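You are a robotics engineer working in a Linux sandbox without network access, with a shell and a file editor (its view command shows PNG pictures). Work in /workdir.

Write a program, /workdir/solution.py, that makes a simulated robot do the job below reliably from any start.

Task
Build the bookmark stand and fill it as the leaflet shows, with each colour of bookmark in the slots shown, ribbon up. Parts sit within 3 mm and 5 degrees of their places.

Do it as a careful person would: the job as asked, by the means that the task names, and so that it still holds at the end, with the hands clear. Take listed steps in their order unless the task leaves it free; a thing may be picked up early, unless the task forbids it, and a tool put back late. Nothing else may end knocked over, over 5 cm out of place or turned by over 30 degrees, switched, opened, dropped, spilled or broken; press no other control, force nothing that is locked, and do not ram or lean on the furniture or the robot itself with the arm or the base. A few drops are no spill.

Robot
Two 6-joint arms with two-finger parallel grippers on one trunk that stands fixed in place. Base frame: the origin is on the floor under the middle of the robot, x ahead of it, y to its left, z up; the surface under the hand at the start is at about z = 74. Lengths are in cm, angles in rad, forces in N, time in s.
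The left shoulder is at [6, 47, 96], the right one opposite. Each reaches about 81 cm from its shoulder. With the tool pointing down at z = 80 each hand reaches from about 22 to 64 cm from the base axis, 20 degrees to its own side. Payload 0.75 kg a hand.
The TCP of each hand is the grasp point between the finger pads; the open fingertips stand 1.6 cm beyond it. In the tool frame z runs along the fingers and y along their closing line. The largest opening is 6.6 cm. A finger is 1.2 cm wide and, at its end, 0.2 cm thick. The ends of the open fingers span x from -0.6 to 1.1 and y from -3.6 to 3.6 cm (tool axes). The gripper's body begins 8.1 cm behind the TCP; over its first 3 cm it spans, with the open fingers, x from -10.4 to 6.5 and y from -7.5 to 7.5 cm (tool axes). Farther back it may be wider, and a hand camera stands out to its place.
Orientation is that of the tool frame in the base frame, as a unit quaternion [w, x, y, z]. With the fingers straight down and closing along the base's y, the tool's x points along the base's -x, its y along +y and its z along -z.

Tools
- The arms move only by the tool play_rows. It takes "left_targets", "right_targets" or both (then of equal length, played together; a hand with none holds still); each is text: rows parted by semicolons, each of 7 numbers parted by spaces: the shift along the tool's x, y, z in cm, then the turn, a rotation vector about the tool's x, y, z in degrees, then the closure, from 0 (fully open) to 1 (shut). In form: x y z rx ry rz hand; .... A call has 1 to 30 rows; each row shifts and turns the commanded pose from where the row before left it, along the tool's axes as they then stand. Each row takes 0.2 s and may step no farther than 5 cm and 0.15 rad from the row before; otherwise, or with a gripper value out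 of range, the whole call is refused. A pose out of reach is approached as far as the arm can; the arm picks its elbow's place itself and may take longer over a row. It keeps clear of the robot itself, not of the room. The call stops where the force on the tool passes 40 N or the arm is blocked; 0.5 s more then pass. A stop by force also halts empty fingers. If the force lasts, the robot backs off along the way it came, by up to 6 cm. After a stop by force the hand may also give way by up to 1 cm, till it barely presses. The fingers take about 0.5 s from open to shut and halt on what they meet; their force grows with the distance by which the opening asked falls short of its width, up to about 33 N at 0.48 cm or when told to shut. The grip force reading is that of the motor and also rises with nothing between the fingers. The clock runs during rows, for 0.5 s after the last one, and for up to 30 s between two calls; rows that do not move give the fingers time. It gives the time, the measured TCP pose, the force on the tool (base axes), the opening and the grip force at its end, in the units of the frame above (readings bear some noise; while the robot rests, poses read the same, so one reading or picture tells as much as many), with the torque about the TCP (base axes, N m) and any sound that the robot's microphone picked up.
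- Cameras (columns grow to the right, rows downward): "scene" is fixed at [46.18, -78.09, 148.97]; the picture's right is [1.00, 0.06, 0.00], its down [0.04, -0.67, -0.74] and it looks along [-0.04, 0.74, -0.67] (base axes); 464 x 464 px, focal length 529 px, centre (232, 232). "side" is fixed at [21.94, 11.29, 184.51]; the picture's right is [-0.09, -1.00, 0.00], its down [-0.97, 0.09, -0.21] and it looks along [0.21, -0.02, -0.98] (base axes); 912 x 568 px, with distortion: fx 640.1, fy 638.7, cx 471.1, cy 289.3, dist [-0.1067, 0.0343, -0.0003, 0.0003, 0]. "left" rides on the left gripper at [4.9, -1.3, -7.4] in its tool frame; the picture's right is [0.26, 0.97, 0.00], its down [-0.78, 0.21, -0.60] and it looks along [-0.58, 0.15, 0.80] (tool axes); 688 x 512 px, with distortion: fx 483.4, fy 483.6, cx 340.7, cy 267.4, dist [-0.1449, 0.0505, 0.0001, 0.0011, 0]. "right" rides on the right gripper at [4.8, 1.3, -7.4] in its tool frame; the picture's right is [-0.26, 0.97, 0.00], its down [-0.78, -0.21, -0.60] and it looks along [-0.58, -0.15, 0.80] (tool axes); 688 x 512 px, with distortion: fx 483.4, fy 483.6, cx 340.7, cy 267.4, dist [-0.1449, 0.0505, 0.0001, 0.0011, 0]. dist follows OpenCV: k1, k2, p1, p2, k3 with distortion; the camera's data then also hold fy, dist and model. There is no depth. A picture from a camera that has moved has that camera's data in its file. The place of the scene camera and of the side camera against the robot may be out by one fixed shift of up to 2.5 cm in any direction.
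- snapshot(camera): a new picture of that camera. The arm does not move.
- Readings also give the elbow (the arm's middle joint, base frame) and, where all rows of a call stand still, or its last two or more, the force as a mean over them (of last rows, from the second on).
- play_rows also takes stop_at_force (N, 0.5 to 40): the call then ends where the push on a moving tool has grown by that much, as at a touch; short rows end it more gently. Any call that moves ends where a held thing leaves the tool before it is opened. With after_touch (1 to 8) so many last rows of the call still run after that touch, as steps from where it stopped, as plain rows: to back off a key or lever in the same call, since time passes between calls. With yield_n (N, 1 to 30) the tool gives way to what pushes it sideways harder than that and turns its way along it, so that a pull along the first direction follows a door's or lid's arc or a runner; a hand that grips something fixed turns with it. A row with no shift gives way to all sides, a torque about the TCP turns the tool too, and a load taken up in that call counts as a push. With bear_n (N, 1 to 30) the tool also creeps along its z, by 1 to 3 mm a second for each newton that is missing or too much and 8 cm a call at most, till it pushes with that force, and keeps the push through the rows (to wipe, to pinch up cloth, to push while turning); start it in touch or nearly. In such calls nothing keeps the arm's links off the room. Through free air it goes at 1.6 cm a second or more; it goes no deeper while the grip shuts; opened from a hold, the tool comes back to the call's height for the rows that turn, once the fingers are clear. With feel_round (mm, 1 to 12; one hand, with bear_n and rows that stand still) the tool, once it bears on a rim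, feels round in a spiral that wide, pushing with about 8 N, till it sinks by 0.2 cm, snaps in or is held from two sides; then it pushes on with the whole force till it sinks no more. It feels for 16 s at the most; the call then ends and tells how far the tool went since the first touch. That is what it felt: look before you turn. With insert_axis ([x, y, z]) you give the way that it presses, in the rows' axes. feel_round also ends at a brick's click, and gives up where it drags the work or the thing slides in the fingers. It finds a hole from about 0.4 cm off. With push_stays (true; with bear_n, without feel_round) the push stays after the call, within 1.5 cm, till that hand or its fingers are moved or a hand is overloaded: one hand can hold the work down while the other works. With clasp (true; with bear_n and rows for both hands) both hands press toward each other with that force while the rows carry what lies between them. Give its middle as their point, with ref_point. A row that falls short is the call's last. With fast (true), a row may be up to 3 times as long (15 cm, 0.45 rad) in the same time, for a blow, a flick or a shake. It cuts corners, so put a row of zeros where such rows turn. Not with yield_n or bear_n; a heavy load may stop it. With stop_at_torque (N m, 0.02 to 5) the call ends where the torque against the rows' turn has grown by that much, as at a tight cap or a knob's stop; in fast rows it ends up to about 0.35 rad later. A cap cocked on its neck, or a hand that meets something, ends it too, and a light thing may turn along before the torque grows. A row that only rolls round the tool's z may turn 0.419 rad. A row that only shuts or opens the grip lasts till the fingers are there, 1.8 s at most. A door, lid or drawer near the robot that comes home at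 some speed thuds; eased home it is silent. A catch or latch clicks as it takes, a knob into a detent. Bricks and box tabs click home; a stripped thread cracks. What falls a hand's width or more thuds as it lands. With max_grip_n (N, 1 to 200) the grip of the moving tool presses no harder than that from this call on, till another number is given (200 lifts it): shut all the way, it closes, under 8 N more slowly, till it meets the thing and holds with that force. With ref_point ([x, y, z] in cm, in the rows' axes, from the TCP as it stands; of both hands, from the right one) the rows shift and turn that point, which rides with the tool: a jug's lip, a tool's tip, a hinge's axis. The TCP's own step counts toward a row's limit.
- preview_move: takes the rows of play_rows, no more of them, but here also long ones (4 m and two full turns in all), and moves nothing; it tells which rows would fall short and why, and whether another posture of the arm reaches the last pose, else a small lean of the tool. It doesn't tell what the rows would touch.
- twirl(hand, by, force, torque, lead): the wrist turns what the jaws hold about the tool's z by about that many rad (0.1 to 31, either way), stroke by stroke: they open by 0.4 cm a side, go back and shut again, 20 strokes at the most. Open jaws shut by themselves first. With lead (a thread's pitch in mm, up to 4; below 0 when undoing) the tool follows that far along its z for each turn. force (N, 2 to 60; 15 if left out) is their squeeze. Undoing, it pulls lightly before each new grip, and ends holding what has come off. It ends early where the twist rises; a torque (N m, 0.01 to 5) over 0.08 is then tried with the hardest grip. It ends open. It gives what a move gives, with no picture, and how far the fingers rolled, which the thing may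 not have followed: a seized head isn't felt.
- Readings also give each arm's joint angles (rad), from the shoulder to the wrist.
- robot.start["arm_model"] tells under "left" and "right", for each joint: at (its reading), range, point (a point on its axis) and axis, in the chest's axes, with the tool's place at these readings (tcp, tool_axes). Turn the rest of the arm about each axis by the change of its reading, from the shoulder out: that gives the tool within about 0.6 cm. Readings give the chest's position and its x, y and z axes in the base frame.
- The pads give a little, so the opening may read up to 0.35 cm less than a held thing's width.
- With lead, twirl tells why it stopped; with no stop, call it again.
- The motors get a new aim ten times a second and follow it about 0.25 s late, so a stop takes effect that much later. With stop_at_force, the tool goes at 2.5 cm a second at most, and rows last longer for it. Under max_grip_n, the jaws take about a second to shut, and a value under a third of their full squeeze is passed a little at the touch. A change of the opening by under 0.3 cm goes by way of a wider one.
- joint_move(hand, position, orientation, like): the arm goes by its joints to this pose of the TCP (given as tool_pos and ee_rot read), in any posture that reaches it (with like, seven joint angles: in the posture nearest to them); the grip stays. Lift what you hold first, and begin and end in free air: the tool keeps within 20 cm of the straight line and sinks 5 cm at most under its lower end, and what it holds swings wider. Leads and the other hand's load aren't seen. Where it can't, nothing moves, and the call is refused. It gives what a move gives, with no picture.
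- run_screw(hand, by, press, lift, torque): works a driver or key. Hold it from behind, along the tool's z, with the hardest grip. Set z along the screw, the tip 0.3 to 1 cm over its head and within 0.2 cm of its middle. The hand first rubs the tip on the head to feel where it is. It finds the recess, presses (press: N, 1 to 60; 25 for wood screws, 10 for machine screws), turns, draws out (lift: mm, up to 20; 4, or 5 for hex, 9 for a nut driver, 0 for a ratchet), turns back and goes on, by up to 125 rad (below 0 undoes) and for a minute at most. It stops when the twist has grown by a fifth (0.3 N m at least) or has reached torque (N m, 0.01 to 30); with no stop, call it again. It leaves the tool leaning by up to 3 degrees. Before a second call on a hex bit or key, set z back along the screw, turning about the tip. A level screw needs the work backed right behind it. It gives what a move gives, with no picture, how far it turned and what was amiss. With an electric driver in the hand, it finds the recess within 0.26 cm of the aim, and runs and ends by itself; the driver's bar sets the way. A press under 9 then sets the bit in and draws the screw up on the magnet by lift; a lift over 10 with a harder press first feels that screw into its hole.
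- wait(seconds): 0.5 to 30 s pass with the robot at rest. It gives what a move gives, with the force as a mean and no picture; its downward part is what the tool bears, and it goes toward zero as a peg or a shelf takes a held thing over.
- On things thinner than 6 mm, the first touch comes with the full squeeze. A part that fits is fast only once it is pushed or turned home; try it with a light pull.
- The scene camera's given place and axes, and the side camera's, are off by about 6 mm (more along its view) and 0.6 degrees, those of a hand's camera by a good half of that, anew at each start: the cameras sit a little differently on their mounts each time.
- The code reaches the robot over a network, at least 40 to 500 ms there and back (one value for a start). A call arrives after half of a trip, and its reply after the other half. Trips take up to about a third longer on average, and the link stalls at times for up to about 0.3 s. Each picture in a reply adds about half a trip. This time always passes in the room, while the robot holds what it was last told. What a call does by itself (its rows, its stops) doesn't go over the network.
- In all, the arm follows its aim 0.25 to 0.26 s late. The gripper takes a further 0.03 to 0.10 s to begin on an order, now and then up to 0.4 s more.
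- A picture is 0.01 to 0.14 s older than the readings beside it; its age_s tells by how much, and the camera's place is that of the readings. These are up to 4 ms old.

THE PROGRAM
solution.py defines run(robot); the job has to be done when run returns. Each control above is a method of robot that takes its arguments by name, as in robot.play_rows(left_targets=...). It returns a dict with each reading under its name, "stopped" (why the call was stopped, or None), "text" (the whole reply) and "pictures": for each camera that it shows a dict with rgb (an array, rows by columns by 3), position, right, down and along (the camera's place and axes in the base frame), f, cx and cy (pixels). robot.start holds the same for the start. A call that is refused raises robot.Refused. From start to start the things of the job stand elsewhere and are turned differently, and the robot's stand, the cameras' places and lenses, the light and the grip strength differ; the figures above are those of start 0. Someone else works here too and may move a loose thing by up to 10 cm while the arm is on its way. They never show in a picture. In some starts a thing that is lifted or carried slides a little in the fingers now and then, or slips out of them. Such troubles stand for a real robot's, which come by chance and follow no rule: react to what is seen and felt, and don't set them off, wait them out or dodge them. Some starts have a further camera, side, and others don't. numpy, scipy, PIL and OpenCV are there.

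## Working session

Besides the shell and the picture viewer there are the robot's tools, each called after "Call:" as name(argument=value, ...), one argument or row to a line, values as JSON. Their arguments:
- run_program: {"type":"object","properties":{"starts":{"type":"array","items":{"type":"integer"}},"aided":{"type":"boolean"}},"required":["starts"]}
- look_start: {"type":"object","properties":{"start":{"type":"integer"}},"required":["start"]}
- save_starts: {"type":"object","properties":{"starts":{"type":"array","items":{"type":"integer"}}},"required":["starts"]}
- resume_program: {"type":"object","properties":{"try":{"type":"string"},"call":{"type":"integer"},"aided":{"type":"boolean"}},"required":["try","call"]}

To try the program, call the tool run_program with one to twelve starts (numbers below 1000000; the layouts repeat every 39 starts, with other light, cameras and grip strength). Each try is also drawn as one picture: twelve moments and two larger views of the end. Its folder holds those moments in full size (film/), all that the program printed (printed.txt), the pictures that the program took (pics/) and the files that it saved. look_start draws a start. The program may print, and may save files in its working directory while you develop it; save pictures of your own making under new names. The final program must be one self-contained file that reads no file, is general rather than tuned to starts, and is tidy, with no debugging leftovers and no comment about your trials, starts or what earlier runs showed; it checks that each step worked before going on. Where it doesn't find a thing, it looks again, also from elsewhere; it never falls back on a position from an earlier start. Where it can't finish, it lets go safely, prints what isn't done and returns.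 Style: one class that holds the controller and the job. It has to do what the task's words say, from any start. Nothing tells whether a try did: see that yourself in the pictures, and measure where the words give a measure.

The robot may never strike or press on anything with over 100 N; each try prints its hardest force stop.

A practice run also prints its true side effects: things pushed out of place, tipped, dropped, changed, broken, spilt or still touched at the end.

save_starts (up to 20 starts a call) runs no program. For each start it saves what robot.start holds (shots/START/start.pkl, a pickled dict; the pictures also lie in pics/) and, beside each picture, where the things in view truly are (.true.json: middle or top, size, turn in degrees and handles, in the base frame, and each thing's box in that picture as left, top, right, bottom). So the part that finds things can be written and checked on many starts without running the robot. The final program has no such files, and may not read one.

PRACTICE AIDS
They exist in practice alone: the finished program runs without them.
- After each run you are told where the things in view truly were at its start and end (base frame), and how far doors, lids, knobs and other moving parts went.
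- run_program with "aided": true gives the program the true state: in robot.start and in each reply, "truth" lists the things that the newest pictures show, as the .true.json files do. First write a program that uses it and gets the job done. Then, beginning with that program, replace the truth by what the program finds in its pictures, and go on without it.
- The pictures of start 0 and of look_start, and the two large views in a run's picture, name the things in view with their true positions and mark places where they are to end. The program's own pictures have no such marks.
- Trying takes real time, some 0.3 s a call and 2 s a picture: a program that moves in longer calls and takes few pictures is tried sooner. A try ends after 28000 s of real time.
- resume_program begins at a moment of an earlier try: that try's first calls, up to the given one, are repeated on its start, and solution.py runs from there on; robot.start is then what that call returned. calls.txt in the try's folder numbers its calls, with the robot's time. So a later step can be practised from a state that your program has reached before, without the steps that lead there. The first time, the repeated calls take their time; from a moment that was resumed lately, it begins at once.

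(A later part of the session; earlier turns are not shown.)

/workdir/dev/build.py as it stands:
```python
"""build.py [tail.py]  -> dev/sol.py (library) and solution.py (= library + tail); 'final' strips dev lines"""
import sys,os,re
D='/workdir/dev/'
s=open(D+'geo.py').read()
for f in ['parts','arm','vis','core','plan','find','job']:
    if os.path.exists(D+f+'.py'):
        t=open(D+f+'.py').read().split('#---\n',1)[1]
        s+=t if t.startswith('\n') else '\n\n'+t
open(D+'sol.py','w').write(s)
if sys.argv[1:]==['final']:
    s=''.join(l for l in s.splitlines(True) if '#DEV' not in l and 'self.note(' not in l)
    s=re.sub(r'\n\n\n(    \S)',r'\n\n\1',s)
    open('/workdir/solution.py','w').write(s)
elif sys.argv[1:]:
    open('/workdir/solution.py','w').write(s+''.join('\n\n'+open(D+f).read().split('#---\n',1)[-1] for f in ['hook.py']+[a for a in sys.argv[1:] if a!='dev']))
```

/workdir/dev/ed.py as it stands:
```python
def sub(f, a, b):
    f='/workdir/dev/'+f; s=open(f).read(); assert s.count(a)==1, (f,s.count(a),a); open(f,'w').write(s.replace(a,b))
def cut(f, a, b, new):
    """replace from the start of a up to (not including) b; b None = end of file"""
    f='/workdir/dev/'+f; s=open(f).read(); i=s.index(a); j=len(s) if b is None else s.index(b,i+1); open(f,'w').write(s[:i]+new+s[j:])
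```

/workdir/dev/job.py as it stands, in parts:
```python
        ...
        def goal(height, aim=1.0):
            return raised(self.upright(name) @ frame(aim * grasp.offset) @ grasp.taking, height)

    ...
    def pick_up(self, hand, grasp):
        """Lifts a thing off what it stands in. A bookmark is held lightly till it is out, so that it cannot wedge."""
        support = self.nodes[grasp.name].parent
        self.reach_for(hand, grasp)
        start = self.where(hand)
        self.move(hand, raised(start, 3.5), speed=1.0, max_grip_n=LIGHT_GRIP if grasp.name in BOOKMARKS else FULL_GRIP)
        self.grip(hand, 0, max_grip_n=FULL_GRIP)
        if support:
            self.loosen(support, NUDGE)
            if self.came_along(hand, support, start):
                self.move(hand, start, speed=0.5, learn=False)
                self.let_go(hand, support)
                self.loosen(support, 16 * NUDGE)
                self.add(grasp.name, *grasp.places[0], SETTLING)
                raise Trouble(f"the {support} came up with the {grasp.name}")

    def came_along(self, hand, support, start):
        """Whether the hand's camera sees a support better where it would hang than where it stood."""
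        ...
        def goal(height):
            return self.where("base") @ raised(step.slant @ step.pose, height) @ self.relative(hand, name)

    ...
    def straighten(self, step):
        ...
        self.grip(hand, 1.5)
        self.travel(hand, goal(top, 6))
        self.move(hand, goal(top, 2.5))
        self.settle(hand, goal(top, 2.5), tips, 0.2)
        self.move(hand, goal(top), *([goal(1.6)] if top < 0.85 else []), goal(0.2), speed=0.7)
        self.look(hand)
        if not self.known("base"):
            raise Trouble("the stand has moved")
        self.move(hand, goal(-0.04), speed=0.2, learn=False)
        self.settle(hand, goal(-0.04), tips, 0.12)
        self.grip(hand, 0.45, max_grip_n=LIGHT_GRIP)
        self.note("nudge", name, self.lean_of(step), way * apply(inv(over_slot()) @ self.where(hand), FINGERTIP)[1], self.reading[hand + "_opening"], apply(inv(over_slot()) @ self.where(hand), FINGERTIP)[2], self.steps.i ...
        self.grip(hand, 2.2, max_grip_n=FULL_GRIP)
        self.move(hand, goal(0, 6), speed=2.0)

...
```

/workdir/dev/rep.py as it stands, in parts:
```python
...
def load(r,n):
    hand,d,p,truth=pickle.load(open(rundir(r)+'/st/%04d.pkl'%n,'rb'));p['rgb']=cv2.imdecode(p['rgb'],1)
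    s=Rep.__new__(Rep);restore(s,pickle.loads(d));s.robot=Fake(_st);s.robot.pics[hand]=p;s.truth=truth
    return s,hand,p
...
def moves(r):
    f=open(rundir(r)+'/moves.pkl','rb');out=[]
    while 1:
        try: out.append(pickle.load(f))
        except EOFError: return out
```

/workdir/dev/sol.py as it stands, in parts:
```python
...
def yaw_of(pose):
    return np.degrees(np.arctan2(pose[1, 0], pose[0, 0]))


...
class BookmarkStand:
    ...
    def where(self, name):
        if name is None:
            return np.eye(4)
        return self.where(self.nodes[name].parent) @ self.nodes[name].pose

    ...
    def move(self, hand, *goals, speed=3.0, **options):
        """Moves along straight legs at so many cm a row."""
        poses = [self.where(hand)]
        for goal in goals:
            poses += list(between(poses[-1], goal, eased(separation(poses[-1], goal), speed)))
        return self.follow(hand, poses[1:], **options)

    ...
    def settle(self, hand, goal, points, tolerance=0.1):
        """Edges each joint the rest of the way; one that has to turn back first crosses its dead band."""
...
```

```bash
cd /workdir/dev; cat plan.py; cat find.py
```

```text
#---

    # ------------------------------------------------------------ planning

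    def room(self):
        """Boxes that no arm may enter: the table, the robot's own stand, and what stands behind and beside the rack."""
        rack = self.where("room") if "room" in self.nodes else flat(49, 28, TABLE, -90)
        leaflet = rack @ frame((0, 14, 0), turn("x", -30))
        return [(np.eye(4), np.array([(-99, -99, 0), (-99, -99, 0)]), np.array([(199, 99, TABLE), (17.5, 99, 85)])),
                (rack, np.array([(-99, -99, 0), (20, 16, 0)]), np.array([(-37, 99, 199), (199, 99, 10)])),
                (leaflet, np.array([(-23, 0, 0)]), np.array([(23, 9, 32)]))]

    def distances(self, points, ignore=(), room=True):
        """How far points are from the room and from the things that no hand holds, up to 12 cm."""
        ignore = [*ignore, *map(self.held, HANDS)]
        solids = [(self.where(name), node.shape.low, node.shape.high)
                  for name, node in self.nodes.items() if node.shape and name not in ignore]
        nearest = np.full(points.shape[:-1], 12.0)
        for pose, low, high in solids + (self.room() if room else []):
            local = apply(inv(pose), points)
            near = box_distance(local, low.min(0)[None], high.max(0)[None]) < nearest
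            nearest[near] = np.minimum(nearest[near], box_distance(local[near], low, high))
        return nearest

    def load_balls(self, hand):
        name, balls = self.held(hand), hand_balls(hand, self.reading[hand + "_opening"])
        if name is None:
            return balls
        probes = apply(self.relative(name, hand), self.nodes[name].shape.probes)
        return np.vstack([balls, np.c_[probes, np.full(len(probes), 0.3)]])

    def clearance(self, hand, poses, balls=None, ignore=(), other=True):
        """For each tool pose, how far the arm and its load stay from everything else."""
        centres, radii = arm_balls(self.arms[hand].links, poses, self.load_balls(hand) if balls is None else balls)
        free = (self.distances(centres, ignore) - radii).min(1)
        return np.minimum(free, self.arm_gap(OTHER[hand], centres, radii) - 1) if other else free

    def arm_gap(self, hand, centres, radii, poses=()):
        """How far sets of balls stay from an arm, as it stands and in any of some poses."""
        poses = np.array([self.where(hand), *poses])
        others, sizes = arm_balls(self.arms[hand].links, poses, self.load_balls(hand))
        gaps = cdist(centres.reshape(-1, 3), others.reshape(-1, 3)) - np.tile(sizes, len(poses))
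        return (gaps.min(1).reshape(centres.shape[:2]) - radii).min(1)

    def reach(self, hand, poses):
        """How far the joints stay from their limits at these true tool poses."""
        angles = self.as_read(hand, poses)
        return np.minimum(angles - JOINT_LOW, JOINT_HIGH - angles).min(-1)

    def route(self, hand, goal, attempts=200):
        """A way for the joints to a tool pose, bowed as far as needed to keep clear; and how clear it is."""
        links, here = self.arms[hand].links, self.where(hand)
        first, last = inverse(links, here), inverse(links, goal)
        parts = np.linspace(0, 1, 41)[:, None]
        blend = np.hstack([(1 - parts) ** 3, 3 * parts * (1 - parts) ** 2, 3 * parts ** 2 * (1 - parts), parts ** 3])
        ends = np.minimum(self.clearance(hand, np.array([here, goal])), 3) - 0.2
        if self.arm_gap(OTHER[hand], *arm_balls(links, goal[None], self.load_balls(hand)))[0] < 4:
            return -np.inf, None
        best = Record(spare=-np.inf)
        for attempt in range(attempts):
            if attempt < 24 or attempt % 5 == 0:
                shifts = (0, 0, (0, 4, 8, 14, 22, 32)[attempt % 6]) + self.rng.normal(size=(2, 3)) * min(2 * (attempt // 6), 14)
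            else:
                shifts = best.shifts + self.rng.normal(size=(2, 3)) * 4
            bows = inverse(links, np.array([frame(shifts[0]) @ here, frame(shifts[1]) @ goal]))
            bows[:, 5] = (first[5], last[5]) + wrap(bows[:, 5] - (first[5], last[5]), 2 * np.pi)
            poses = tool_poses(links, blend @ np.vstack([first, np.clip(bows, JOINT_LOW, JOINT_HIGH), last]))
            needed = np.minimum(3, (ends + 0.15 * cdist(poses[:, :3, 3], poses[[0, -1], :3, 3])).min(1))
            spare = (self.clearance(hand, poses) - needed).min()
            if spare > best.spare:
                best = Record(spare=spare, poses=poses, shifts=shifts)
            if spare >= 0:
                break
        return best.spare, best.poses

    def travel(self, hand, goal, speed=4.5):
        """Takes a hand to a pose through free air; the other arm makes way if it must."""
        other = OTHER[hand]
        spare, poses = self.route(hand, goal, 4 if self.held(hand) else 24)
        if spare < 0:
            if not self.held(other) and separation(self.where(other), HOME[other]) > 5:
                other_spare, other_poses = self.route(other, HOME[other])
                if other_spare > -1:
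                    self.glide(other, other_poses, speed)
            spare, poses = self.route(hand, goal)
        if spare < -1:
            raise Trouble(f"the {hand} arm finds no free way")
        self.glide(hand, poses, speed)
        if not self.arms[hand].in_step and self.clearance(hand, goal[None])[0] > 0.8:
            self.renew_command(hand)

    def glide(self, hand, poses, speed):
        links = self.arms[hand].links
        gone = np.cumsum([0] + [separation(a, b) + 1e-6 for a, b in zip(poses, poses[1:])])
        angles = [np.interp(gone[-1] * eased(gone[-1], speed), gone, joint) for joint in inverse(links, poses).T]
        if not self.follow(hand, tool_poses(links, np.transpose(angles))):
            raise Trouble(f"the {hand} arm was stopped on its way: {self.reading['stopped']}")

    def viewpoint(self, hand, points, distance, heading=None, pitch=55, avoid=()):
        """A free tool pose whose camera has a clear sight of some points, about along a heading and a pitch."""
        count, arm, target = 600, self.arms[hand], points.mean(0)
        outward = np.degrees(np.arctan2(*(target - arm.links.shoulder)[1::-1]))
        wishes = np.array([outward if heading is None else heading, pitch, 0, distance, 0, 0])
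        offsets = self.rng.normal(size=(count, 6)) * self.rng.uniform(0.2, 1.5, (count, 1))
        choices = wishes + offsets * (30, 14, 10, 0.2 * distance, 0.06, 0.06)
        axes = turn("ZYX", choices[:, :3])
        sight = np.c_[choices[:, 4], choices[:, 5] - 0.16, np.ones(count)]
        aside = Rotation.from_rotvec(np.cross(sight / norm(sight, axis=1)[:, None], (0, 0, 1))).as_matrix()
        eyes = target - axes[:, :, 0] * np.maximum(choices[:, 3:4], 14)
        poses = frames(eyes, axes[:, :, [1, 2, 0]] @ aside) @ self.relative(hand, hand + " camera")
        cost = (offsets ** 2).sum(1) + 20 * np.maximum(0.25 - self.reach(hand, poses), 0)
        chosen = np.flatnonzero(self.reach(hand, poses) > 0.05)
        poses, eyes, cost = poses[chosen], eyes[chosen], cost[chosen]
        if len(chosen):
            free = np.minimum(self.clearance(hand, poses, other=False),
                              self.arm_gap(OTHER[hand], *arm_balls(arm.links, poses, self.load_balls(hand)), avoid) - 2)
            cost += 1000 * (free < 3.2)
            for point in points:
                rays = eyes[:, None] + np.linspace(0, 0.8, 12)[:, None] * (point - eyes)[:, None]
                past_arm = self.arm_gap(OTHER[hand], rays, np.zeros(12), avoid)
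                scene = [(self.nodes[name].shape, frame(-point) @ self.where(name))
                         for name in self.things() if self.nodes[name].parent not in HANDS]
                behind = np.mean([hidden(eyes - point - (0, 0, drop), scene) for drop in (0, 3)], 0)
                cost += (0.7 * np.maximum(4 - past_arm, 0) + 12 * behind) / len(points)
        if not len(chosen) or cost.min() > 1000:
            return None
        return poses[np.argmin(cost)]
#---

    # ------------------------------------------------------------ finding things

    def lay_out_kit(self):
        """Enters the things of the kit; the rack, the holder and the loose parts are yet to be found."""
        self.add("rack", None, np.eye(4), ROUGH, rack_shape())
        for name, x in (("side 1", -7.2), ("side 2", 7.2)):
            self.add(name, "rack", flat(x, 9.4, 3.8), spread(0.1, 0.06, 0.06, 1, 0.5, 0.4), side_shape())
        for name, y, height, colour in (("sign", 0.8, 4.0, "rose"), ("back board", 5.0, 5.6, "sky")):
            self.add(name, "rack", flat(0, y, 0.8), spread(0.2, 0.06, 0.03, 1.5, 0.1, 0.3),
                     shape(*notched(0.2, height, 1.0), colour))
        self.add("holder", None, np.eye(4), ROUGH, holder_shape())
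        for index, name in enumerate(BOOKMARKS):
            self.add(name, "holder", flat((index % 4 - 1.5) * 5.8, 9 * (index // 4) - 4.5, 1.0),
                     spread(0.08, 0.06, 0.03, 1.5, 0.4, 0.8), bookmark_shape(" ".join(PALETTE)))
        self.add("base", None, np.eye(4), ROUGH, base_shape())
        for name in RAILS:
            self.add(name, None, np.eye(4), ROUGH, rail_shape())
        for name in ("rack", "holder", "base", *RAILS):
            self.nodes[name].lost = True

    def missing(self):
        return [name for name, node in self.nodes.items() if node.lost]

    def suppose(self, name, pose, view):
        """Puts a thing where a search by colour saw it."""
        lying = spread(30, 30, 0.4, 3, 1.5, 90) if name in RAILS else spread(30, 30, 0.02, 0.05, 0.05, 90)
        self.add(name, None, pose, lying)
        self.absorb(self.sensitivity(name, view.camera), inv(spread(1, 0.8, 1e4, 1e4, 1e4, 3)), JITTER)

    def discover(self, view, name):
        """Searches a picture for a thing and what rides on it."""
        taken = np.zeros_like(view.covered)
        for other in self.things():
            body = self.nodes[other].shape
            if body.colour != "white":
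                paint(taken, view, apply(self.relative(other, view.camera), body.points))
        members = [(self.nodes[member].shape, self.relative(member, name)) for member in self.family(name)]
        rest, found = flat(0, 0, TABLE + 0.4 * (name in RAILS)), []
        node, last_place, doubt = self.nodes[name], self.where(name), self.doubt.copy()
        for score, pose in search_colours(view, self.where(view.camera), taken, members, rest, self.rng):
            self.suppose(name, pose, view)
            fit = None
            for _ in range(2 if score > 0.08 else 0):
                fit = self.try_fit(view, name, ROUGH, together=True, start=fit and fit.pose)
                self.note("cand", name, score, pose, fit)
                if fit and fit.good and fit.share > 0.45 and fit.edges * fit.colour > (0.28 if members[1:] else 0.55):
                    found.append((fit.edges * fit.colour * fit.share, pose, fit))
                if not fit or fit.edges > 0.8 or fit.colour < 0.35:
                    break
        node.pose, node.lost, self.doubt = last_place, True, doubt
        if found:
            _, pose, fit = max(found, key=lambda item: item[0])
            self.suppose(name, pose, view)
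            self.correct(name, view.camera, fit.pose, fit.information, ROUGH)
            self.update(view, self.family(name))
            if name == "rack" and "room" not in self.nodes:
                self.add("room", None, flat(*self.where("rack")[:3, 3], -90), JITTER)

    def refit(self, view, name, slack):
        """Looks for a thing farther round its place; tells whether it is there."""
        for scale in (1, 9):
            fit = self.try_fit(view, name, scale * slack + ROUGH, together=True)
            if fit and fit.good and fit.weakest > 0.3:
                self.note("refit", name, inv(self.relative(name, view.camera)) @ fit.pose, fit.edges, fit.weakest)
                self.loosen(name, scale * slack)
                self.correct(name, view.camera, fit.pose, fit.information, ROUGH)
                self.update(view, self.family(name))
                return True
        return False

    def sees(self, view, name, slack):
        """Whether a picture shows a thing at its place or near it."""
        fit = view.fits.get(name)
        return bool(fit) and (fit.good or fit.amount > 30 and self.refit(view, name, slack))

    def count_colours(self, view):
        """Adds up, for each bookmark in the holder, how much of it shows each colour."""
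        if not any(fit.good for name, fit in view.fits.items() if name in self.family("holder")):
            return
        for name in self.family("holder")[1:]:
            body, pose = self.nodes[name].shape, self.relative(name, view.camera)
            inside = np.zeros_like(view.covered)
            paint(inside, view, apply(pose, box_corners(body.low[0], body.high[0])))
            inside = cv2.erode(inside, np.ones((7, 7))) > view.covered
            points = apply(pose, surface_points(body, 400, self.rng))
            pixels = project(view, points[~hidden(points, self.scene(view))])
            chroma = pick(view.chroma, pixels[in_picture(view, pixels) & pick(inside, pixels)])
            self.votes[BOOKMARKS.index(name)] += [likeness(chroma * (1, 1, 0), colour) @ (1 - chroma[:, 2])
                                                  for colour in PALETTE]

    def sort_bookmarks(self):
        """Names the bookmarks' colours, two of each, looking from more sides while two could be mistaken."""
        for heading, pitch in ((0, 45), (50, 35), (-50, 35), (100, 50), (-100, 50), (140, 60), (-140, 60)):
            self.look_at("right", apply(self.where("holder"), (0, 0, 8)), 36 - abs(heading) / 10, heading, pitch)
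            shares = self.votes / (self.votes.sum(1, keepdims=True) + 20)
            colours = linear_sum_assignment(np.tile(shares, 2), maximize=True)[1] % len(PALETTE)
            leads = shares[range(len(colours)), colours][:, None] - shares[:, colours]
            for name, colour in zip(BOOKMARKS, colours):
                self.nodes[name].shape.colour = PALETTE[colour]
            self.note("colours", heading, colours, shares[range(8), colours])
            if (leads + leads.T)[colours[:, None] != colours].min() > 0.5:
                return

    def look(self, hand):
        """Takes a picture, corrects the estimate with it and searches it for what has moved or is missing."""
        for name in BOOKMARKS:
            if self.nodes[name].parent == "base":
                self.loosen(name, SWAY)
        view = self.update(self.snap(hand))
        for name in self.things():
            fits = [view.fits[member] for member in self.family(name) if member in view.fits]
            failed = sum(fit.amount for fit in fits if not fit.good and not fit.faint)
            if self.nodes[name].parent is None and failed > 70 + 3 * sum(fit.amount for fit in fits if fit.good):
                self.nodes[name].lost = not self.refit(view, name, spread(0.5, 0.5, 0.01, 0.02, 0.02, 2))
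        for name in self.missing():
            self.discover(view, name)
        self.count_colours(view)
        return view

    def look_at(self, hand, points, distance, heading=None, pitch=55, avoid=()):
        pose = self.viewpoint(hand, np.array(points, float, ndmin=2), distance, heading, pitch, avoid)
        if pose is None:
            return None
        self.travel(hand, pose)
        return self.look(hand)
```

```bash
cd /workdir/dev; cat arm.py; cat sm lg; cat d8.py d9.py
```

```text
from geo import *
#---
# ---------------------------------------------------------------- arm kinematics

DOWN = np.diag([-1.0, 1, -1])
STRETCHED = turn("y", -90) @ DOWN
JOINT_LOW = np.array([-2.9, -1.7, -1.25, -2.0, 0.2, -2.95])
JOINT_HIGH = np.array([2.9, 1.2, 1.1, 2.0, 2.15, 2.95])


def arm_links(start, hand):
    """Shoulder and link lengths of an arm that yaws, pitches twice and ends in a roll-pitch-roll wrist."""
    model = start["arm_model"][hand]
    shoulder, elbow, wrist = np.array(model["point"])[[1, 3, 5]]
    upper = elbow - shoulder
    out = np.sign(upper[:2] @ (wrist - shoulder)[:2]) * norm(upper[:2])
    return Record(shoulder=shoulder + start["chest position"], upper=norm(upper), fore=norm(wrist - elbow),
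                  hand=norm(model["tcp"] - wrist), crook=np.arctan2(out, upper[2]) - model["at"][1],
                  mirror=np.sign(model["axis"][0][2]))


def forward(links, angles):
    """The tool's pose, its Jacobian in tool axes, and the joints' places."""
    rotation, point, axes, points = np.eye(3), links.shoulder, [], []
    upper = links.upper * np.array([np.sin(links.crook), 0, np.cos(links.crook)])
    none = np.zeros(3)
    for axis, angle, link in zip((2, 1, 1, 0, 1, 0), angles,
                                 (none, upper, (links.fore, 0, 0), none, none, (links.hand, 0, 0))):
        axes.append(rotation[:, axis])
        points.append(point)
        rotation = rotation @ cv2.Rodrigues(np.eye(3)[axis] * angle)[0]
        point = point + rotation @ link
    rotation, axes, points = rotation @ STRETCHED, np.array(axes), np.array(points)
    jacobian = np.hstack([np.cross(axes, point - points) @ rotation, axes @ rotation]).T
    return frame(point, rotation), jacobian, points


def tool_poses(links, angles):
    """The tool's poses for many sets of joint angles."""
    upper = Rotation.from_euler("ZY", angles[:, :2] + (0, links.crook))
    forearm = Rotation.from_euler("ZY", np.c_[angles[:, 0], angles[:, 1] + angles[:, 2]])
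    hand = forearm * Rotation.from_euler("XYX", angles[:, 3:])
    return frames(links.shoulder + upper.apply((0, 0, links.upper)) + forearm.apply((links.fore, 0, 0))
                  + hand.apply((links.hand, 0, 0)), hand.as_matrix() @ STRETCHED)


def inverse(links, poses):
    """Joint angles (elbow up) for one pose or many; beyond reach the elbow comes out straight."""
    wrist = poses[..., :3, 3] - links.hand * poses[..., :3, 2] - links.shoulder
    bend = np.arccos(np.clip(((wrist ** 2).sum(-1) - links.upper ** 2 - links.fore ** 2)
                             / (2 * links.upper * links.fore), -1, 1))
    lean = (np.arctan2(norm(wrist[..., :2], axis=-1), wrist[..., 2])
            - np.arctan2(links.fore * np.sin(bend), links.upper + links.fore * np.cos(bend)))
    heading = np.arctan2(wrist[..., 1], wrist[..., 0])
    forearm = Rotation.from_euler("ZY", np.stack([heading, lean + bend - np.pi / 2], -1)).inv().as_matrix()
    rest = forearm @ poses[..., :3, :3] @ STRETCHED.T
    return np.stack([heading, lean - links.crook, bend + links.crook - np.pi / 2,
                     np.arctan2(rest[..., 1, 0], -rest[..., 2, 0]), np.arccos(np.clip(rest[..., 0, 0], -1, 1)),
                     np.arctan2(rest[..., 0, 1], rest[..., 0, 2])], -1)


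def joint_margin(links, poses):
    angles = inverse(links, poses)
    return np.minimum(angles - JOINT_LOW, JOINT_HIGH - angles).min(-1)


def joint_play(links, angles):
    """How far each motor's aim must lead its joint: against the arm's weight, and against friction."""
    pose, _, points = forward(links, angles)
    ahead = np.array([np.cos(angles[0]), np.sin(angles[0]), 0])
    elbow, wrist, hand = (np.array([points[2], points[3], apply(pose, (0, 0, -11))]) - links.shoulder) @ ahead
    on_shoulder, on_elbow = elbow + wrist / 2 + hand, wrist / 2 + hand - 1.5 * elbow
    sag = np.array([0, -0.22 * on_shoulder, -0.2 * on_elbow, 0, 0, 0])
    friction = np.array([5, max(4, 0.13 * on_shoulder), 6, 1.5, 1.5, 4])
    return sag / 1000, friction / 1000


def facing(yaw, tilt=0.0):
    """Fingers down with the camera looking along yaw, then tipped forward."""
    return turn("z", yaw) @ turn("y", -tilt) @ DOWN


def grasps_of(name):
    """The ways to pinch a thing. With an offset, one fingertip goes into a slot and the other outside its wall."""
    def holds(point, width, opening, steepest, lean, cost=0.0, offset=(0, 0, 0), yaws=(0, 180), best=0):
        for yaw, tilt in product(yaws, range(-steepest, steepest + 1, 5)):
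            tool = frame(point, facing(yaw, tilt)) @ frame(-FINGERTIP)
            yield Record(name=name, point=np.array(point, float), tool=tool, taking=tool, width=width, opening=opening,
                         release=width + 0.4 if any(offset) else min(opening, 3.5), lean=lean, offset=np.array(offset, float),
                         tilt=tilt, cost=cost + ((tilt - best) / 30) ** 2)

    ways = {"base": [holds((12.17 * end, 0, 0.65), 1.26, 2.1, 35, 0, 0, (0.16 * end, 0, 0), (-90, 90)) for end in (-1, 1)],
            "side": [holds((x, 0, z), 0.6, 2.4, 45, 12, cost) for x, z, cost in ((0.5, 1.2, 0), (2, 3.2, 0.3))],
            "back": [holds((x, 0, 3.7), 0.4, 2.2, 35, 8, abs(x) / 3) for x in (-3, 0, 3)],
            "sign": [holds((x, 0, 2.3), 0.4, 1.8, 35, 8, abs(x) / 3) for x in (-3, 0, 3)],
            "rail": [holds((0, 0, 1.0), 2.4, 4.0, 35, 0)]
                    + [holds((x, y, 1.53), 1.0, 1.7, 5, 0, 8, (0, y / 3, 0)) for x in (-1.2, 1.2) for y in (-0.7, 0.7)],
            "bookmark": [holds((0, 0, 12.2), 0.3, 3.0, 45, 0, best=-10)]}
    return [grasp for way in ways[name.split()[0]] for grasp in way]


def between(first, last, parts):
    """Poses on the straight way between two."""
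    step = untwist(inv(first) @ last)
    return np.array([first @ twist(step * part) for part in parts])


def eased(length, speed):
    """Parts of a way, one for each row, that start and end gently."""
    count = int(1.3 * length / speed + 0.7 * np.sqrt(length)) + 1
    return np.sin(np.pi / 2 * np.arange(1, count + 1) / count) ** 2


def separation(first, last):
    """A length for the way between two poses, a turn counted at the length of the hand."""
    step = untwist(inv(first) @ last)
    return np.hypot(norm(step[:3]), 20 * norm(step[3:]))


def hand_balls(hand, opening):
    """Balls (x, y, z, radius) that cover a gripper, in its tool frame; the first eight are the fingers."""
    finger = [(0.3, 0.25, 1.05, 0.55), (0.2, 0.55, -0.4, 0.95), (0.2, 1.0, -2.5, 1.6), (0.6, 1.3, -5.5, 2.6)]
    side = 1 if hand == "right" else -1
    return np.array([(x, sign * (opening / 2 + y), z, radius) for x, y, z, radius in finger for sign in (-1, 1)]
                    + [(0, y, -9.3, 2.3) for y in (-6.3, -3, 0, 3, 6.3)]
                    + [(5.5, 1.4 * side, -8.2, 1.5), (3.5, side, -10, 1.5), (0, 0, -13, 3.5), (0, 0, -17, 3.5),
                       (-8.8, 0, -12.2, 3.6), (-4.5, 0, -14, 2.2)])


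def arm_balls(links, poses, carried):
    """Centres (pose, ball, xyz) and radii of balls that cover an arm and what its tool carries."""
    angles = inverse(links, poses)
    heading, lean = angles[:, 0], angles[:, 1] + links.crook
    elbow = links.shoulder + links.upper * np.stack(
        [np.cos(heading) * np.sin(lean), np.sin(heading) * np.sin(lean), np.cos(lean)], 1)
    wrist = poses[:, :3, 3] - links.hand * poses[:, :3, 2]
    forearm = wrist[:, None] + np.linspace(0, 1, 6)[:, None] * (elbow - wrist)[:, None]
    tool = carried[:, :3] @ poses[:, :3, :3].transpose(0, 2, 1) + poses[:, None, :3, 3]
    return np.concatenate([tool, forearm], 1), np.append(carried[:, 3], [5.0] * 6)
#!/bin/bash
# sm RUN : one summary line per start
for d in /workdir/runs/$1_start*; do s=${d##*start}; echo "== $s placed $(grep -c PLACED $d/log.txt) $(grep -c DONE $d/log.txt) $(tail -1 $d/log.txt)"; ./lg $1_$s "TROUBLE\|DROP\|stopped in\|Error\|leans" | cut -c1-${2:-130}; done
#!/bin/bash
# lg RUN_START [grep-args] : log without SEE/cand lines
d=$(ls -d /workdir/runs/${1/_/_start} | tail -1); shift
grep -v " SEE \| cand \| colour \|File \|self\.\|Traceback\|raise \|^  *[~^]" $d/log.txt | tr -s ' ' | sed 's/\[ /[/g; s/ \]/]/g; s/\b0\.\([0-9]\)/.\1/g; s/|[0-9]*|//' | grep "${@:-.}" | cut -c1-260
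import glob,re,sys,numpy as np
def arr(l): return np.array(re.search(r'\[([^\]]*)\]',l).group(1).split(),float)
R=[]
for f in sorted(sum((glob.glob('/workdir/runs/%s_*/log.txt'%r) for r in sys.argv[1:]),[])):
    prev=None;N=[];out=[]
    for l in open(f):
        if '| nudge' in l: N.append([float(x) for x in l.split()[4:]]+[int(l.split('|')[0])])
        if '| leans' in l:
            a=arr(l)
            for n in N:
                i=int(n[4]);r=a[i]*np.sign(prev[i]);R.append((i,prev[i],n[1],n[2],r))
                out.append('%d:%+.0f a%.2f o%.2f>%.1f'%(i,prev[i],n[1],n[2],r))
            prev=a;N=[]
    if out: print(f[14:25],'|'.join(out).replace('0.','.'))
R=np.array(R);r=R[:,4]
for n,m in (('all',r==r),('full',abs(R[:,1])>3.6),('part',abs(R[:,1])<=3.6),('+',R[:,1]>0),('-',R[:,1]<0),('L',R[:,0]%4<2),('R',R[:,0]%4>1),('front',R[:,0]<4),('back',R[:,0]>3)):
    print(n,m.sum(),'ok %.2f back %.2f over %.2f'%((abs(r[m])<1.5).mean(),(r[m]>1.5).mean(),(r[m]<-1.5).mean()))
import sys,glob,pickle,numpy as np,re
r=sys.argv[1];d=glob.glob('/workdir/runs/'+r.replace('_','_start'))[0]
clock={int(m[0]):m[1] for m in re.findall(r'^(\d+)\|(\d+)\|',open(d+'/log.txt').read(),re.M)}
for f in sorted(glob.glob(d+'/st/*.pkl')):
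    n=int(f[-8:-4])
    if n<int(sys.argv[2]): continue
    T=pickle.load(open(f,'rb'))[3]; R=[t for t in T if t['name'].endswith('slotted rail')]
    if len(R)==2: rails=sorted(R,key=lambda t:t['centre'][0])
    elif 'rails' not in dir(): continue
    out=['    .']*8
    for t in T:
        if t['name'].endswith(' bookmark'):
            for k,q in enumerate(rails):
                a=np.radians(q['yaw']%180);u=np.array([np.cos(a),np.sin(a)]);e=np.array(t['centre'][:2])-q['centre'][:2];al=e@u;ac=e@(u[1],-u[0])
                if abs(ac)<1.5 and abs(al)<10: out[4*k+int(round(al/5.1+1.5))]='%2d%+3.0f'%(t['tilt'],10*ac)
    print(n,clock.get(n),'|'.join(out))
```

```bash
cd /workdir/dev; ./lg 024_17 | awk -F'|' '$1>=225 && $1<=290' | cut -c1-200; grep -h "support" /workdir/runs/02[346]_start*/log.txt | awk '{print $3,$4,$5}' | sort | awk '{printf "%s:%s/%s ", substr($1,1,1),$2,$3} END{print ""}'
```

```text
225 TEXT ['stops so far: 1, the hardest at 41 N']
226 PLACED front rail [-.07 .01 .03 .47 -.14 -.03]
226 STEP sign
226 grasp sign .0 [0. 0. 2.3] 0 -92.626 .0
227 TEXT ['stops so far: 1, the hardest at 41 N']
229 TEXT ['stops so far: 1, the hardest at 41 N']
231 TEXT ['stops so far: 1, the hardest at 41 N']
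232 TEXT ['stops so far: 1, the hardest at 41 N']
232 at grasp [.01 -.24 .08 .39 -.18 -.1]
233 TEXT ['stops so far: 1, the hardest at 41 N']
234 TEXT ['stops so far: 1, the hardest at 41 N']
234 width .3 [0. -.06 .05 .15 .18 .32]
235 TEXT ['stops so far: 1, the hardest at 41 N']
236 TEXT ['stops so far: 1, the hardest at 41 N']
237 support rack .325 .421
238 TEXT ['stops so far: 1, the hardest at 41 N']
239 TEXT ['stops so far: 1, the hardest at 41 N']
240 TEXT ['stops so far: 1, the hardest at 41 N']
241 TEXT ['stops so far: 1, the hardest at 41 N']
241 TROUBLE the rack came up with the sign
242 TEXT ['stops so far: 1, the hardest at 41 N']
243 TEXT ['stops so far: 1, the hardest at 41 N']
243 grasp sign .0 [0. 0. 2.3] 0 -92.636 .0
244 TEXT ['stops so far: 1, the hardest at 41 N']
246 TEXT ['stops so far: 1, the hardest at 41 N']
248 TEXT ['stops so far: 1, the hardest at 41 N']
249 TEXT ['stops so far: 1, the hardest at 41 N']
249 at grasp [-.05 -.07 .04 -.02 -.02 .08]
250 TEXT ['stops so far: 1, the hardest at 41 N']
250 width .3 [-.03 -.06 .04 -.04 .02 .11]
251 TEXT ['stops so far: 1, the hardest at 41 N']
252 TEXT ['stops so far: 1, the hardest at 41 N']
253 support rack .352 .438
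254 TEXT ['stops so far: 1, the hardest at 41 N']
255 TEXT ['stops so far: 1, the hardest at 41 N']
256 TEXT ['stops so far: 1, the hardest at 41 N']
257 TEXT ['stops so far: 1, the hardest at 41 N']
257 TROUBLE the rack came up with the sign
258 TEXT ['stops so far: 1, the hardest at 41 N']
259 TEXT ['stops so far: 1, the hardest at 41 N']
259 grasp sign .0 [0. 0. 2.3] 0 -92.646 .0
260 TEXT ['stops so far: 1, the hardest at 41 N']
262 TEXT ['stops so far: 1, the hardest at 41 N']
264 TEXT ['stops so far: 1, the hardest at 41 N']
265 TEXT ['stops so far: 1, the hardest at 41 N']
265 at grasp [.05 -.04 .07 .11 -.02 .12]
266 TEXT ['stops so far: 1, the hardest at 41 N']
266 width .3 [.08 -.07 .07 .2 .06 .15]
267 TEXT ['stops so far: 1, the hardest at 41 N']
268 TEXT ['stops so far: 1, the hardest at 41 N']
269 support rack .414 .413
270 TEXT ['stops so far: 1, the hardest at 41 N']
271 TEXT ['stops so far: 1, the hardest at 41 N']
272 TEXT ['stops so far: 1, the hardest at 41 N']
274 in hand [-.04 0. .06 -.31 .28 .12]
275 TEXT ['stops so far: 1, the hardest at 41 N']
276 refit sign [.14 .08 .15 .81 -.31 -.19] .846 .792
277 hover [.19 .12 2.81 .19 .06 2.88] [.03 .03 .04 .35 .17 .15]
278 TEXT ['stops so far: 1, the hardest at 41 N']
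279 TEXT ['stops so far: 1, the hardest at 41 N']
280 TEXT ['stops so far: 1, the hardest at 41 N']
280 settled [.12 .04 2.59 .12 .16 2.7]
281 TEXT ['stops so far: 1, the hardest at 41 N']
281 entry 2.2 [-0. -.1 1.88 -0. -.02 2.] [.5, -2.6, 2.3]
282 TEXT ['stops so far: 1, the hardest at 41 N']
283 seen [-.06 -.03 1.41 -.06 -.05 1.51]
283 settled [-.06 -.03 1.41 -.06 -.05 1.51]
284 TEXT ['stops so far: 1, the hardest at 41 N']
284 entry 1.0 [.02 -.02 .54 .02 -.15 .57] [-3.2, 5.8, .7]
285 seen [.06 -.02 .55 .06 -.22 .73]
286 TEXT ['stops so far: 1, the hardest at 41 N']
286 down [.08 -.11 .09 .08 -.2 .2] [-2.8, 6.3, 5.4]
287 seen [.07 -.09 .03 .06 -.23 .19]
288 TEXT ['stops so far: 1, the hardest at 41 N']
289 TEXT ['stops so far: 1, the hardest at 41 N']
h:0.263/0.145 h:0.284/0.243 h:0.295/0.136 h:0.298/0.176 h:0.307/0.214 h:0.318/0.159 h:0.336/0.251 h:0.342/0.217 h:0.344/0.196 h:0.366/0.317 h:0.374/0.249 h:0.375/0.362 h:0.39/0.22 h:0.391/0.173 h:0.397/0.308 h:0.4/0.245 h:0.417/0.218 h:0.426/0.316 h:0.427/0.24 h:0.443/0.286 h:0.444/0.208 h:0.452/0.257 h:0.456/0.252 h:0.456/0.32 h:0.467/0.25 h:0.47/0.266 h:0.474/0.24 h:0.474/0.329 h:0.476/0.361 h:0.48/0.36 h:0.491/0.324 h:0.501/0.349 h:0.504/0.229 h:0.504/0.23 h:0.51/0.313 h:0.517/0.278 h:0.517/0.305 h:0.525/0.288 h:0.55/0.388 h:0.554/0.382 h:0.555/0.33 h:0.585/0.258 h:0.603/0.361 h:0.607/0.304 h:0.608/0.305 h:0.623/0.31 h:0.632/0.263 h:0.638/0.253 h:0.642/0.35 h:0.67/0.358 h:0.679/0.33 h:0.695/0.206 r:0.325/0.421 r:0.352/0.438 r:0.414/0.413 r:0.524/0.195 r:0.538/0.381 r:0.606/0.321 r:0.64/0.433 r:0.642/0.401 r:0.654/0.194 r:0.661/0.403 r:0.662/0.102 r:0.666/0.559 r:0.673/0.094 r:0.674/0.278 r:0.698/0.12 r:0.701/0.252 r:0.704/0.247 r:0.711/0.146 r:0.712/0.081 r:0.72/0.118 r:0.724/0.103 r:0.729/0.461 r:0.736/0.18 r:0.738/0.071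 r:0.739/0.185 r:0.742/0.121 r:0.749/0.159 r:0.759/0.099 r:0.763/0.28 r:0.77/0.089 r:0.782/0.118 r:0.811/0.129 
```

```bash
cd /workdir/dev; cat rep.py; sed -n 1,277p vis.py | grep -n "^def \|^[A-Z_]* =" 
```

```text
from show import *
import pickle,glob,sys,os
np.set_printoptions(linewidth=200,suppress=True,precision=2,legacy='1.25')
_st=pickle.load(open('/workdir/shots/0/start.pkl','rb'));_s0=BookmarkStand(Fake(_st))
class Rep(BookmarkStand):
    loud=True
    def note(s,*a):
        if not s.loud: return
        if a[0]=='cand': f=a[4];a=(a[0],a[1],'%.2f'%a[2],a[3][:2,3],'%.0f'%yaw_of(a[3]),f and 'e%.2f c%.2f sh%.2f su%.1f'%(f.edges,f.colour,f.share,f.surprise))
        print(*a)
def rundir(r): return sorted(glob.glob('/workdir/runs/%s'%(r if '_' in r else '*_start'+r).replace('_s','_s').replace('_start','_').replace('_','_start')))[-1]
def nums(r): return [int(f[-8:-4]) for f in sorted(glob.glob(rundir(r)+'/st/*.pkl'))]
def restore(s,d):
    vars(s).update(d)
    for n,v in s.nodes.items():
        if v.shape: v.shape=Record(**{**vars(_s0.nodes[n].shape),'colour':v.shape})
def load(r,n):
    hand,d,p,truth=pickle.load(open(rundir(r)+'/st/%04d.pkl'%n,'rb'));p['rgb']=cv2.imdecode(p['rgb'],1)
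    s=Rep.__new__(Rep);restore(s,pickle.loads(d));s.robot=Fake(_st);s.robot.pics[hand]=p;s.truth=truth
    return s,hand,p
def fits(v): return '; '.join('%s%s %.2f/%.2f/%.0f'%('' if f.good else '!',n.replace('bookmark ','bm'),f.edges,f.colour,f.amount) for n,f in v.fits.items())
if __name__=='__main__':
    ims=[];k=float(os.environ.get('K',.8));Rep.loud=bool(os.environ.get('V'))
    for a in sys.argv[1:]:
        if ':' in a: r,a=a.split(':')
        n=min(nums(r),key=lambda m:abs(m-int(a)));s,hand,p=load(r,n)
        v=s.snap(hand) if os.environ.get('PRIOR') else s.look(hand)
        if Rep.loud: print(n,hand,fits(v))
        im=p['rgb'][::-1,::-1].copy() if os.environ.get('RAW') else overlay(s,v,p['rgb'],max(1,k));cv2.putText(im,'%s:%d %s'%(r,n,hand[0]),(5,22),0,.7,(0,255,255),2);ims.append(im)
    save(grid(ims,min(len(ims),int(os.environ.get('C',2)))),k=min(1,k))
def moves(r):
    f=open(rundir(r)+'/moves.pkl','rb');out=[]
    while 1:
        try: out.append(pickle.load(f))
        except EOFError: return out
6:MAT = np.array([-0.223, -0.154], np.float32)
7:COLOURS = {
21:BLOOM = 0.5  # pixels by which blur and exposure may swell or shrink an outline
24:def likeness(chroma, colour):
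35:def camera_pose(picture):
40:def develop(picture, cast):
66:def project(view, points):
76:def in_picture(view, pixels, border=3):
80:def pick(image, pixels):
85:def hidden(points, scene):
101:def visible_edges(view, body, pose, scene):
130:def edge_profiles(view, edges, colour, reach):
151:def scatter_search(appeal, weight, slopes, doubt, offset, rng):
170:def fit_edges(view, members, pose, doubt, scene, rng):
219:def surface_points(body, count, rng):
229:def paint(mask, view, corners):
235:def search_colours(view, camera, taken, members, rest, rng, count=3):
```

```bash
cd /workdir/dev; sed -i 's/| colour \\|File/| colour \\|stops so far\\|File/' lg; OMP_NUM_THREADS=1 V=1 K=0.8 python3 rep.py 024_17:230 237 253 269 | cut -c1-250
```

```text
230 left rack 0.57/0.71/181; sign 0.80/0.83/89
237 left rack 0.67/0.71/34; sign 0.88/0.83/25
253 left rack 0.69/0.78/35; sign 0.86/0.84/25
269 left rack 0.70/0.78/34; sign 0.89/0.86/24
```

View /workdir/my/m.jpg

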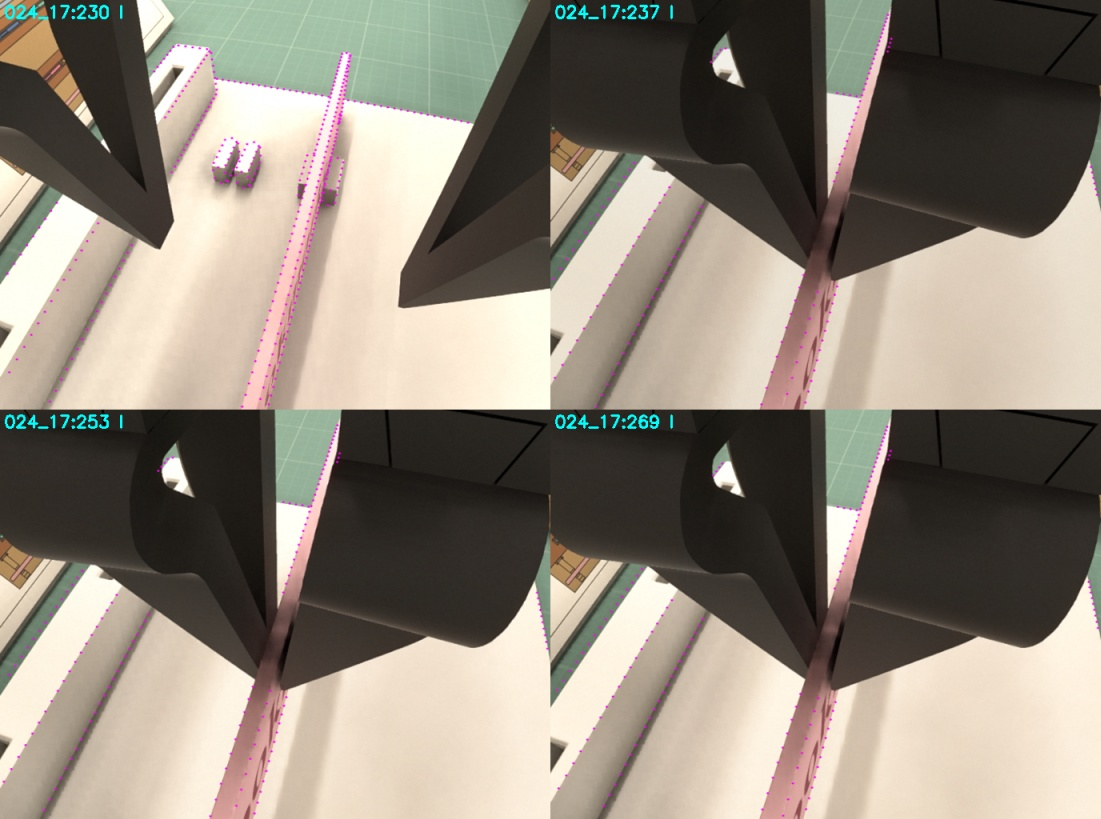

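```bash
cd /workdir/dev; python3 - <<'E'
from ed import *
sub('job.py','''            if self.came_along(hand, support, start):''','''            if support == "holder" and self.came_along(hand, support, start):''')
E
./lg 024_19 | awk -F'|' '$1<=60' | cut -c1-200; grep "SEE" /workdir/runs/024_start19/log.txt | awk -F'|' '$1>=14 && $1<=45' | cut -c1-220
```

```text
2 STEP sort_bookmarks
12 refit rail 1 [-.03 -.22 .03 -.37 -.03 -.17] .959 .736
14 colours 0 [2 0 3 1 1 3 0 2] [.93 .93 .96 .95 .91 .94 .9 .94]
14 STEP bring_base
14 slide right 1.064 0 2.0
22 at grasp [.04 .02 -.15 -.34 .19 .21]
25 width 1.26 [.12 .07 -.09 -.05 .11 -.3]
32 TROUBLE the base has not arrived
34 slide left .135 0 2.0
41 at grasp [-.06 .03 -.02 .16 -.22 -.25]
42 width 1.26 [-.05 .02 .02 .26 -.28 -.12]
49 STEP right side
49 grasp side 1 .438 [.5 0. 1.2] 15 .497 .0
53 at grasp [-.01 0. -.11 -.15 .25 .36]
54 width .55 [.05 -.05 -.07 .01 .23 .17]
57 support rack .742 .121
104 at grasp [.08 -.03 -.06 -.03 .13 0.]
105 width .3 [.09 -.02 .04 -.04 .17 -.08]
108 support rack .642 .401
112 in hand [.01 .01 -.51 .21 -.2 0.]
115 hover [.02 -.09 2.86 .02 -.09 2.76] [.03 .04 .04 .26 .16 .23]
115 settled [.02 -.09 2.86 .02 -.09 2.76]
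116 entry 2.4 [.07 .15 1.75 .07 .09 1.72] [2.4, -3.6, -.1]
117 seen [.02 .19 1.7 .02 .13 1.67]
119 settled [.1 -.03 1.41 .1 .07 1.56]
120 entry 1.0 [-.14 .01 .47 -.14 .07 .41] [-1.4, 2.8, .5]
121 seen [-.05 -.02 .54 -.05 .09 .46]
122 down [.13 .02 .01 .13 .04 .07] [2.0, -2.0, 5.7]
123 seen [.05 .02 .07 .05 .07 .05]
127 PLACED back board [.03 .05 .07 .59 .07 .09]
127 STEP back rail
127 grasp rail 1 3.442 [-1.2 -.7 1.53] 0 -89.61 .0
136 at grasp [.09 -.05 -.17 .27 -.01 .53]
138 width .93 [.07 -.05 -0. 0. -.13 .8]
139 TEXT ['stopped in row 7 (left hand): the held thing left the tool; the commanded pose is now the measured one']
139 DROP rail 1 [46.09 37.59 78.43 .26 -.35 89.02] .0 est position: [.02, .02, 96.01]
139 TROUBLE the rail 1 slipped out of the fingers
141 grasp rail 1 3.442 [-1.2 -.7 1.53] 0 90.404 .0
151 at grasp [.1 .02 -.13 -.16 .09 -.09]
153 width .93 [.05 .02 -.02 .09 .24 -.13]
157 TEXT ['stopped in row 14 (left hand): the held thing left the tool; the commanded pose is now the measured one']
157 DROP rail 1 [39.19 28.04 90.97 2.73 -.19 124.53] .0 st position: [.02, .02, 96.01]
157 TROUBLE the rail 1 slipped out of the fingers
200 grasp rail 1 3.305 [-1.2 -.7 1.53] 0 90.368 .0
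203 TROUBLE the rail 1 has moved
222 grasp rail 1 3.298 [-1.2 -.7 1.53] 0 90.359 .0
224 TROUBLE the rail 1 has moved
276 STEP retire
280 DONE ['back rail', 'front rail', 'sign', 'green bookmark of the front row', 'pink bookmark of the front row', 'yellow bookmark of the front row', 'blue bookmark of the front row', 'yellow bookmark
280 END real 633 cpu 66
14|27| SEE r holder 0.54/0.49/0.88/146/1.6(-0.1 0.1 0.0 y0 t0/0); bm3 0.80/0.76/0.83/100/0.7(-0.1 0.0 -0.0 y0 t1/1); bm4 0.80/0.71/0.95/90/1.2(-0.1 0.0 0.0 y0 t1/1); bm7 0.61/0.58/0.81/85/0.5(0.1 0.1 0.0 y0 t1/3); bm2 0.
16|31| SEE r holder 0.52/0.49/0.84/98/0.8(0.2 0.2 0.0 y0 t0/0); base 0.77/0.69/0.75/57/2.0(0.2 -0.0 -0.0 y0 t0/0); bm1 0.84/0.50/0.89/39/1.2(0.1 0.1 0.0 y1 t1/1); bm2 0.96/0.50/0.91/24/0.3(0.1 0.1 0.0 y1 t1/1); bm3 0.76/
18|34| SEE r base 0.98/0.69/0.87/63/1.4(0.2 -0.0 -0.0 y0 t0/0); holder 0.53/0.31/0.63/54/0.4(0.1 0.2 0.0 y0 t0/0)
32|60| SEE r rack 0.73/0.60/0.73/113/1.8; side 2 0.59/0.53/0.90/155/0.2(-0.3 0.0 0.0 y0 t0/0); rail 2 0.85/0.70/0.58/113/2.9(-0.2 -0.0 0.1 y-0 t0/1); rail 1 0.84/0.59/0.68/118/2.0(-0.1 0.0 0.1 y0 t0/1); sign 0.74/0.66/0.
36|67| SEE l rack 0.54/0.49/0.91/83/0.7(-0.2 0.0 -0.0 y0 t0/0); back board 0.67/0.56/0.82/47/0.8(-0.2 0.1 0.0 y0 t0/0); sign 0.65/0.60/0.93/54/0.6(-0.2 0.1 0.0 y0 t0/0); base 0.75/0.68/0.88/53/3.2(-0.0 -0.0 0.0 y-0 t0/0)
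38|70| SEE l base 1.00/0.82/0.81/59/0.6(-0.0 -0.0 0.0 y-0 t0/0); rack 0.92/0.50/0.77/18/0.5(-0.2 0.0 -0.0 y0 t0/0); rail 1 1.00/0.72/0.96/14/1.1(-0.1 0.1 0.1 y0 t0/1)
```

```bash
cd /workdir/dev; awk -F'|' '$1>=25 && $1<=34' /workdir/runs/024_start19/log.txt | cut -c1-600; python3 - <<'E'
from rep import *
for n in (18,32,36):
    s,h,p=load('024_19',n); print(n,s.where('base')[:3,3],yaw_of(s.where('base')),[(t['centre'],t['yaw']) for t in s.truth if t['name'].endswith('stand base')])
for m in moves('024_19'):
    if 24<=m['n']<=31: print(m['n'],m['F'],m['o'],m['by'][-3:],len(m['c']))
E
```

```text
25|43| width 1.26 [ 0.12  0.07 -0.09 -0.05  0.11 -0.3 ]
32|60| SEE r rack 0.73/0.60/0.73/113/1.8; side 2 0.59/0.53/0.90/155/0.2(-0.3 0.0 0.0 y0 t0/0); rail 2 0.85/0.70/0.58/113/2.9(-0.2 -0.0 0.1 y-0 t0/1); rail 1 0.84/0.59/0.68/118/2.0(-0.1 0.0 0.1 y0 t0/1); sign 0.74/0.66/0.92/62/0.5(-0.3 0.1 0.0 y0 t0/0); base 0.94/0.87/0.82/185/4.7(-0.0 0.1 -0.0 y-0 t0/0); back board 0.63/0.50/0.86/45/0.3(-0.3 0.1 0.0 y0 t0/0); holder 0.82/0.72/0.67/38/1.6(-0.1 0.2 0.0 y1 t0/0); side 1 0.78/0.58/0.86/8/0.1(-0.3 0.1 0.0 y0 t0/0)
32|60| TROUBLE the base has not arrived
34|63| slide left 0.135 0 2.0
18 [43.1   4.8  73.99] 26.332831989540743 [([42.9, 4.8, 74.7], 26.0)]
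32 [29.7   3.78 74.  ] -91.31469860244273 [([31.1, 3.6, 74.7], 82.0)]
36 [31.06  3.66 74.  ] -98.10008876332222 [([31.1, 3.6, 74.7], 82.0)]
24 [3.5, 5.8, 0.8] 1.26 ['bring_base', 'reach_for', 'grip'] 3
25 [4.7, 6.1, -0.2] 1.41 ['bring_base', 'glide', 'follow'] 29
26 [3.4, 5.7, -0.6] 1.41 ['bring_base', 'move', 'follow'] 2
27 [0.1, -1.0, -1.7] 1.66 ['bring_base', 'let_go', 'grip'] 3
28 [-1.2, 0.0, -4.0] 1.66 ['let_go', 'move', 'follow'] 6
29 [-0.1, -0.1, -1.2] 6.59 ['bring_base', 'let_go', 'grip'] 3
30 [2.9, 7.1, -0.1] 6.59 ['travel', 'glide', 'follow'] 15
```

```bash
cd /workdir/dev; python3 - <<'E'
from ed import *
sub('job.py','''        self.move(hand, goal(-0.04), speed=0.2, learn=False)
        self.settle(hand, goal(-0.04), tips, 0.12)
''','''        aim = -0.2
        aim = self.rng.uniform(-0.33, -0.1)  #DEV
        self.move(hand, goal(aim), speed=0.2, learn=False)
        self.settle(hand, goal(aim), tips, 0.12)
''')
E
python3 build.py dev
```

```text
(no output)
```

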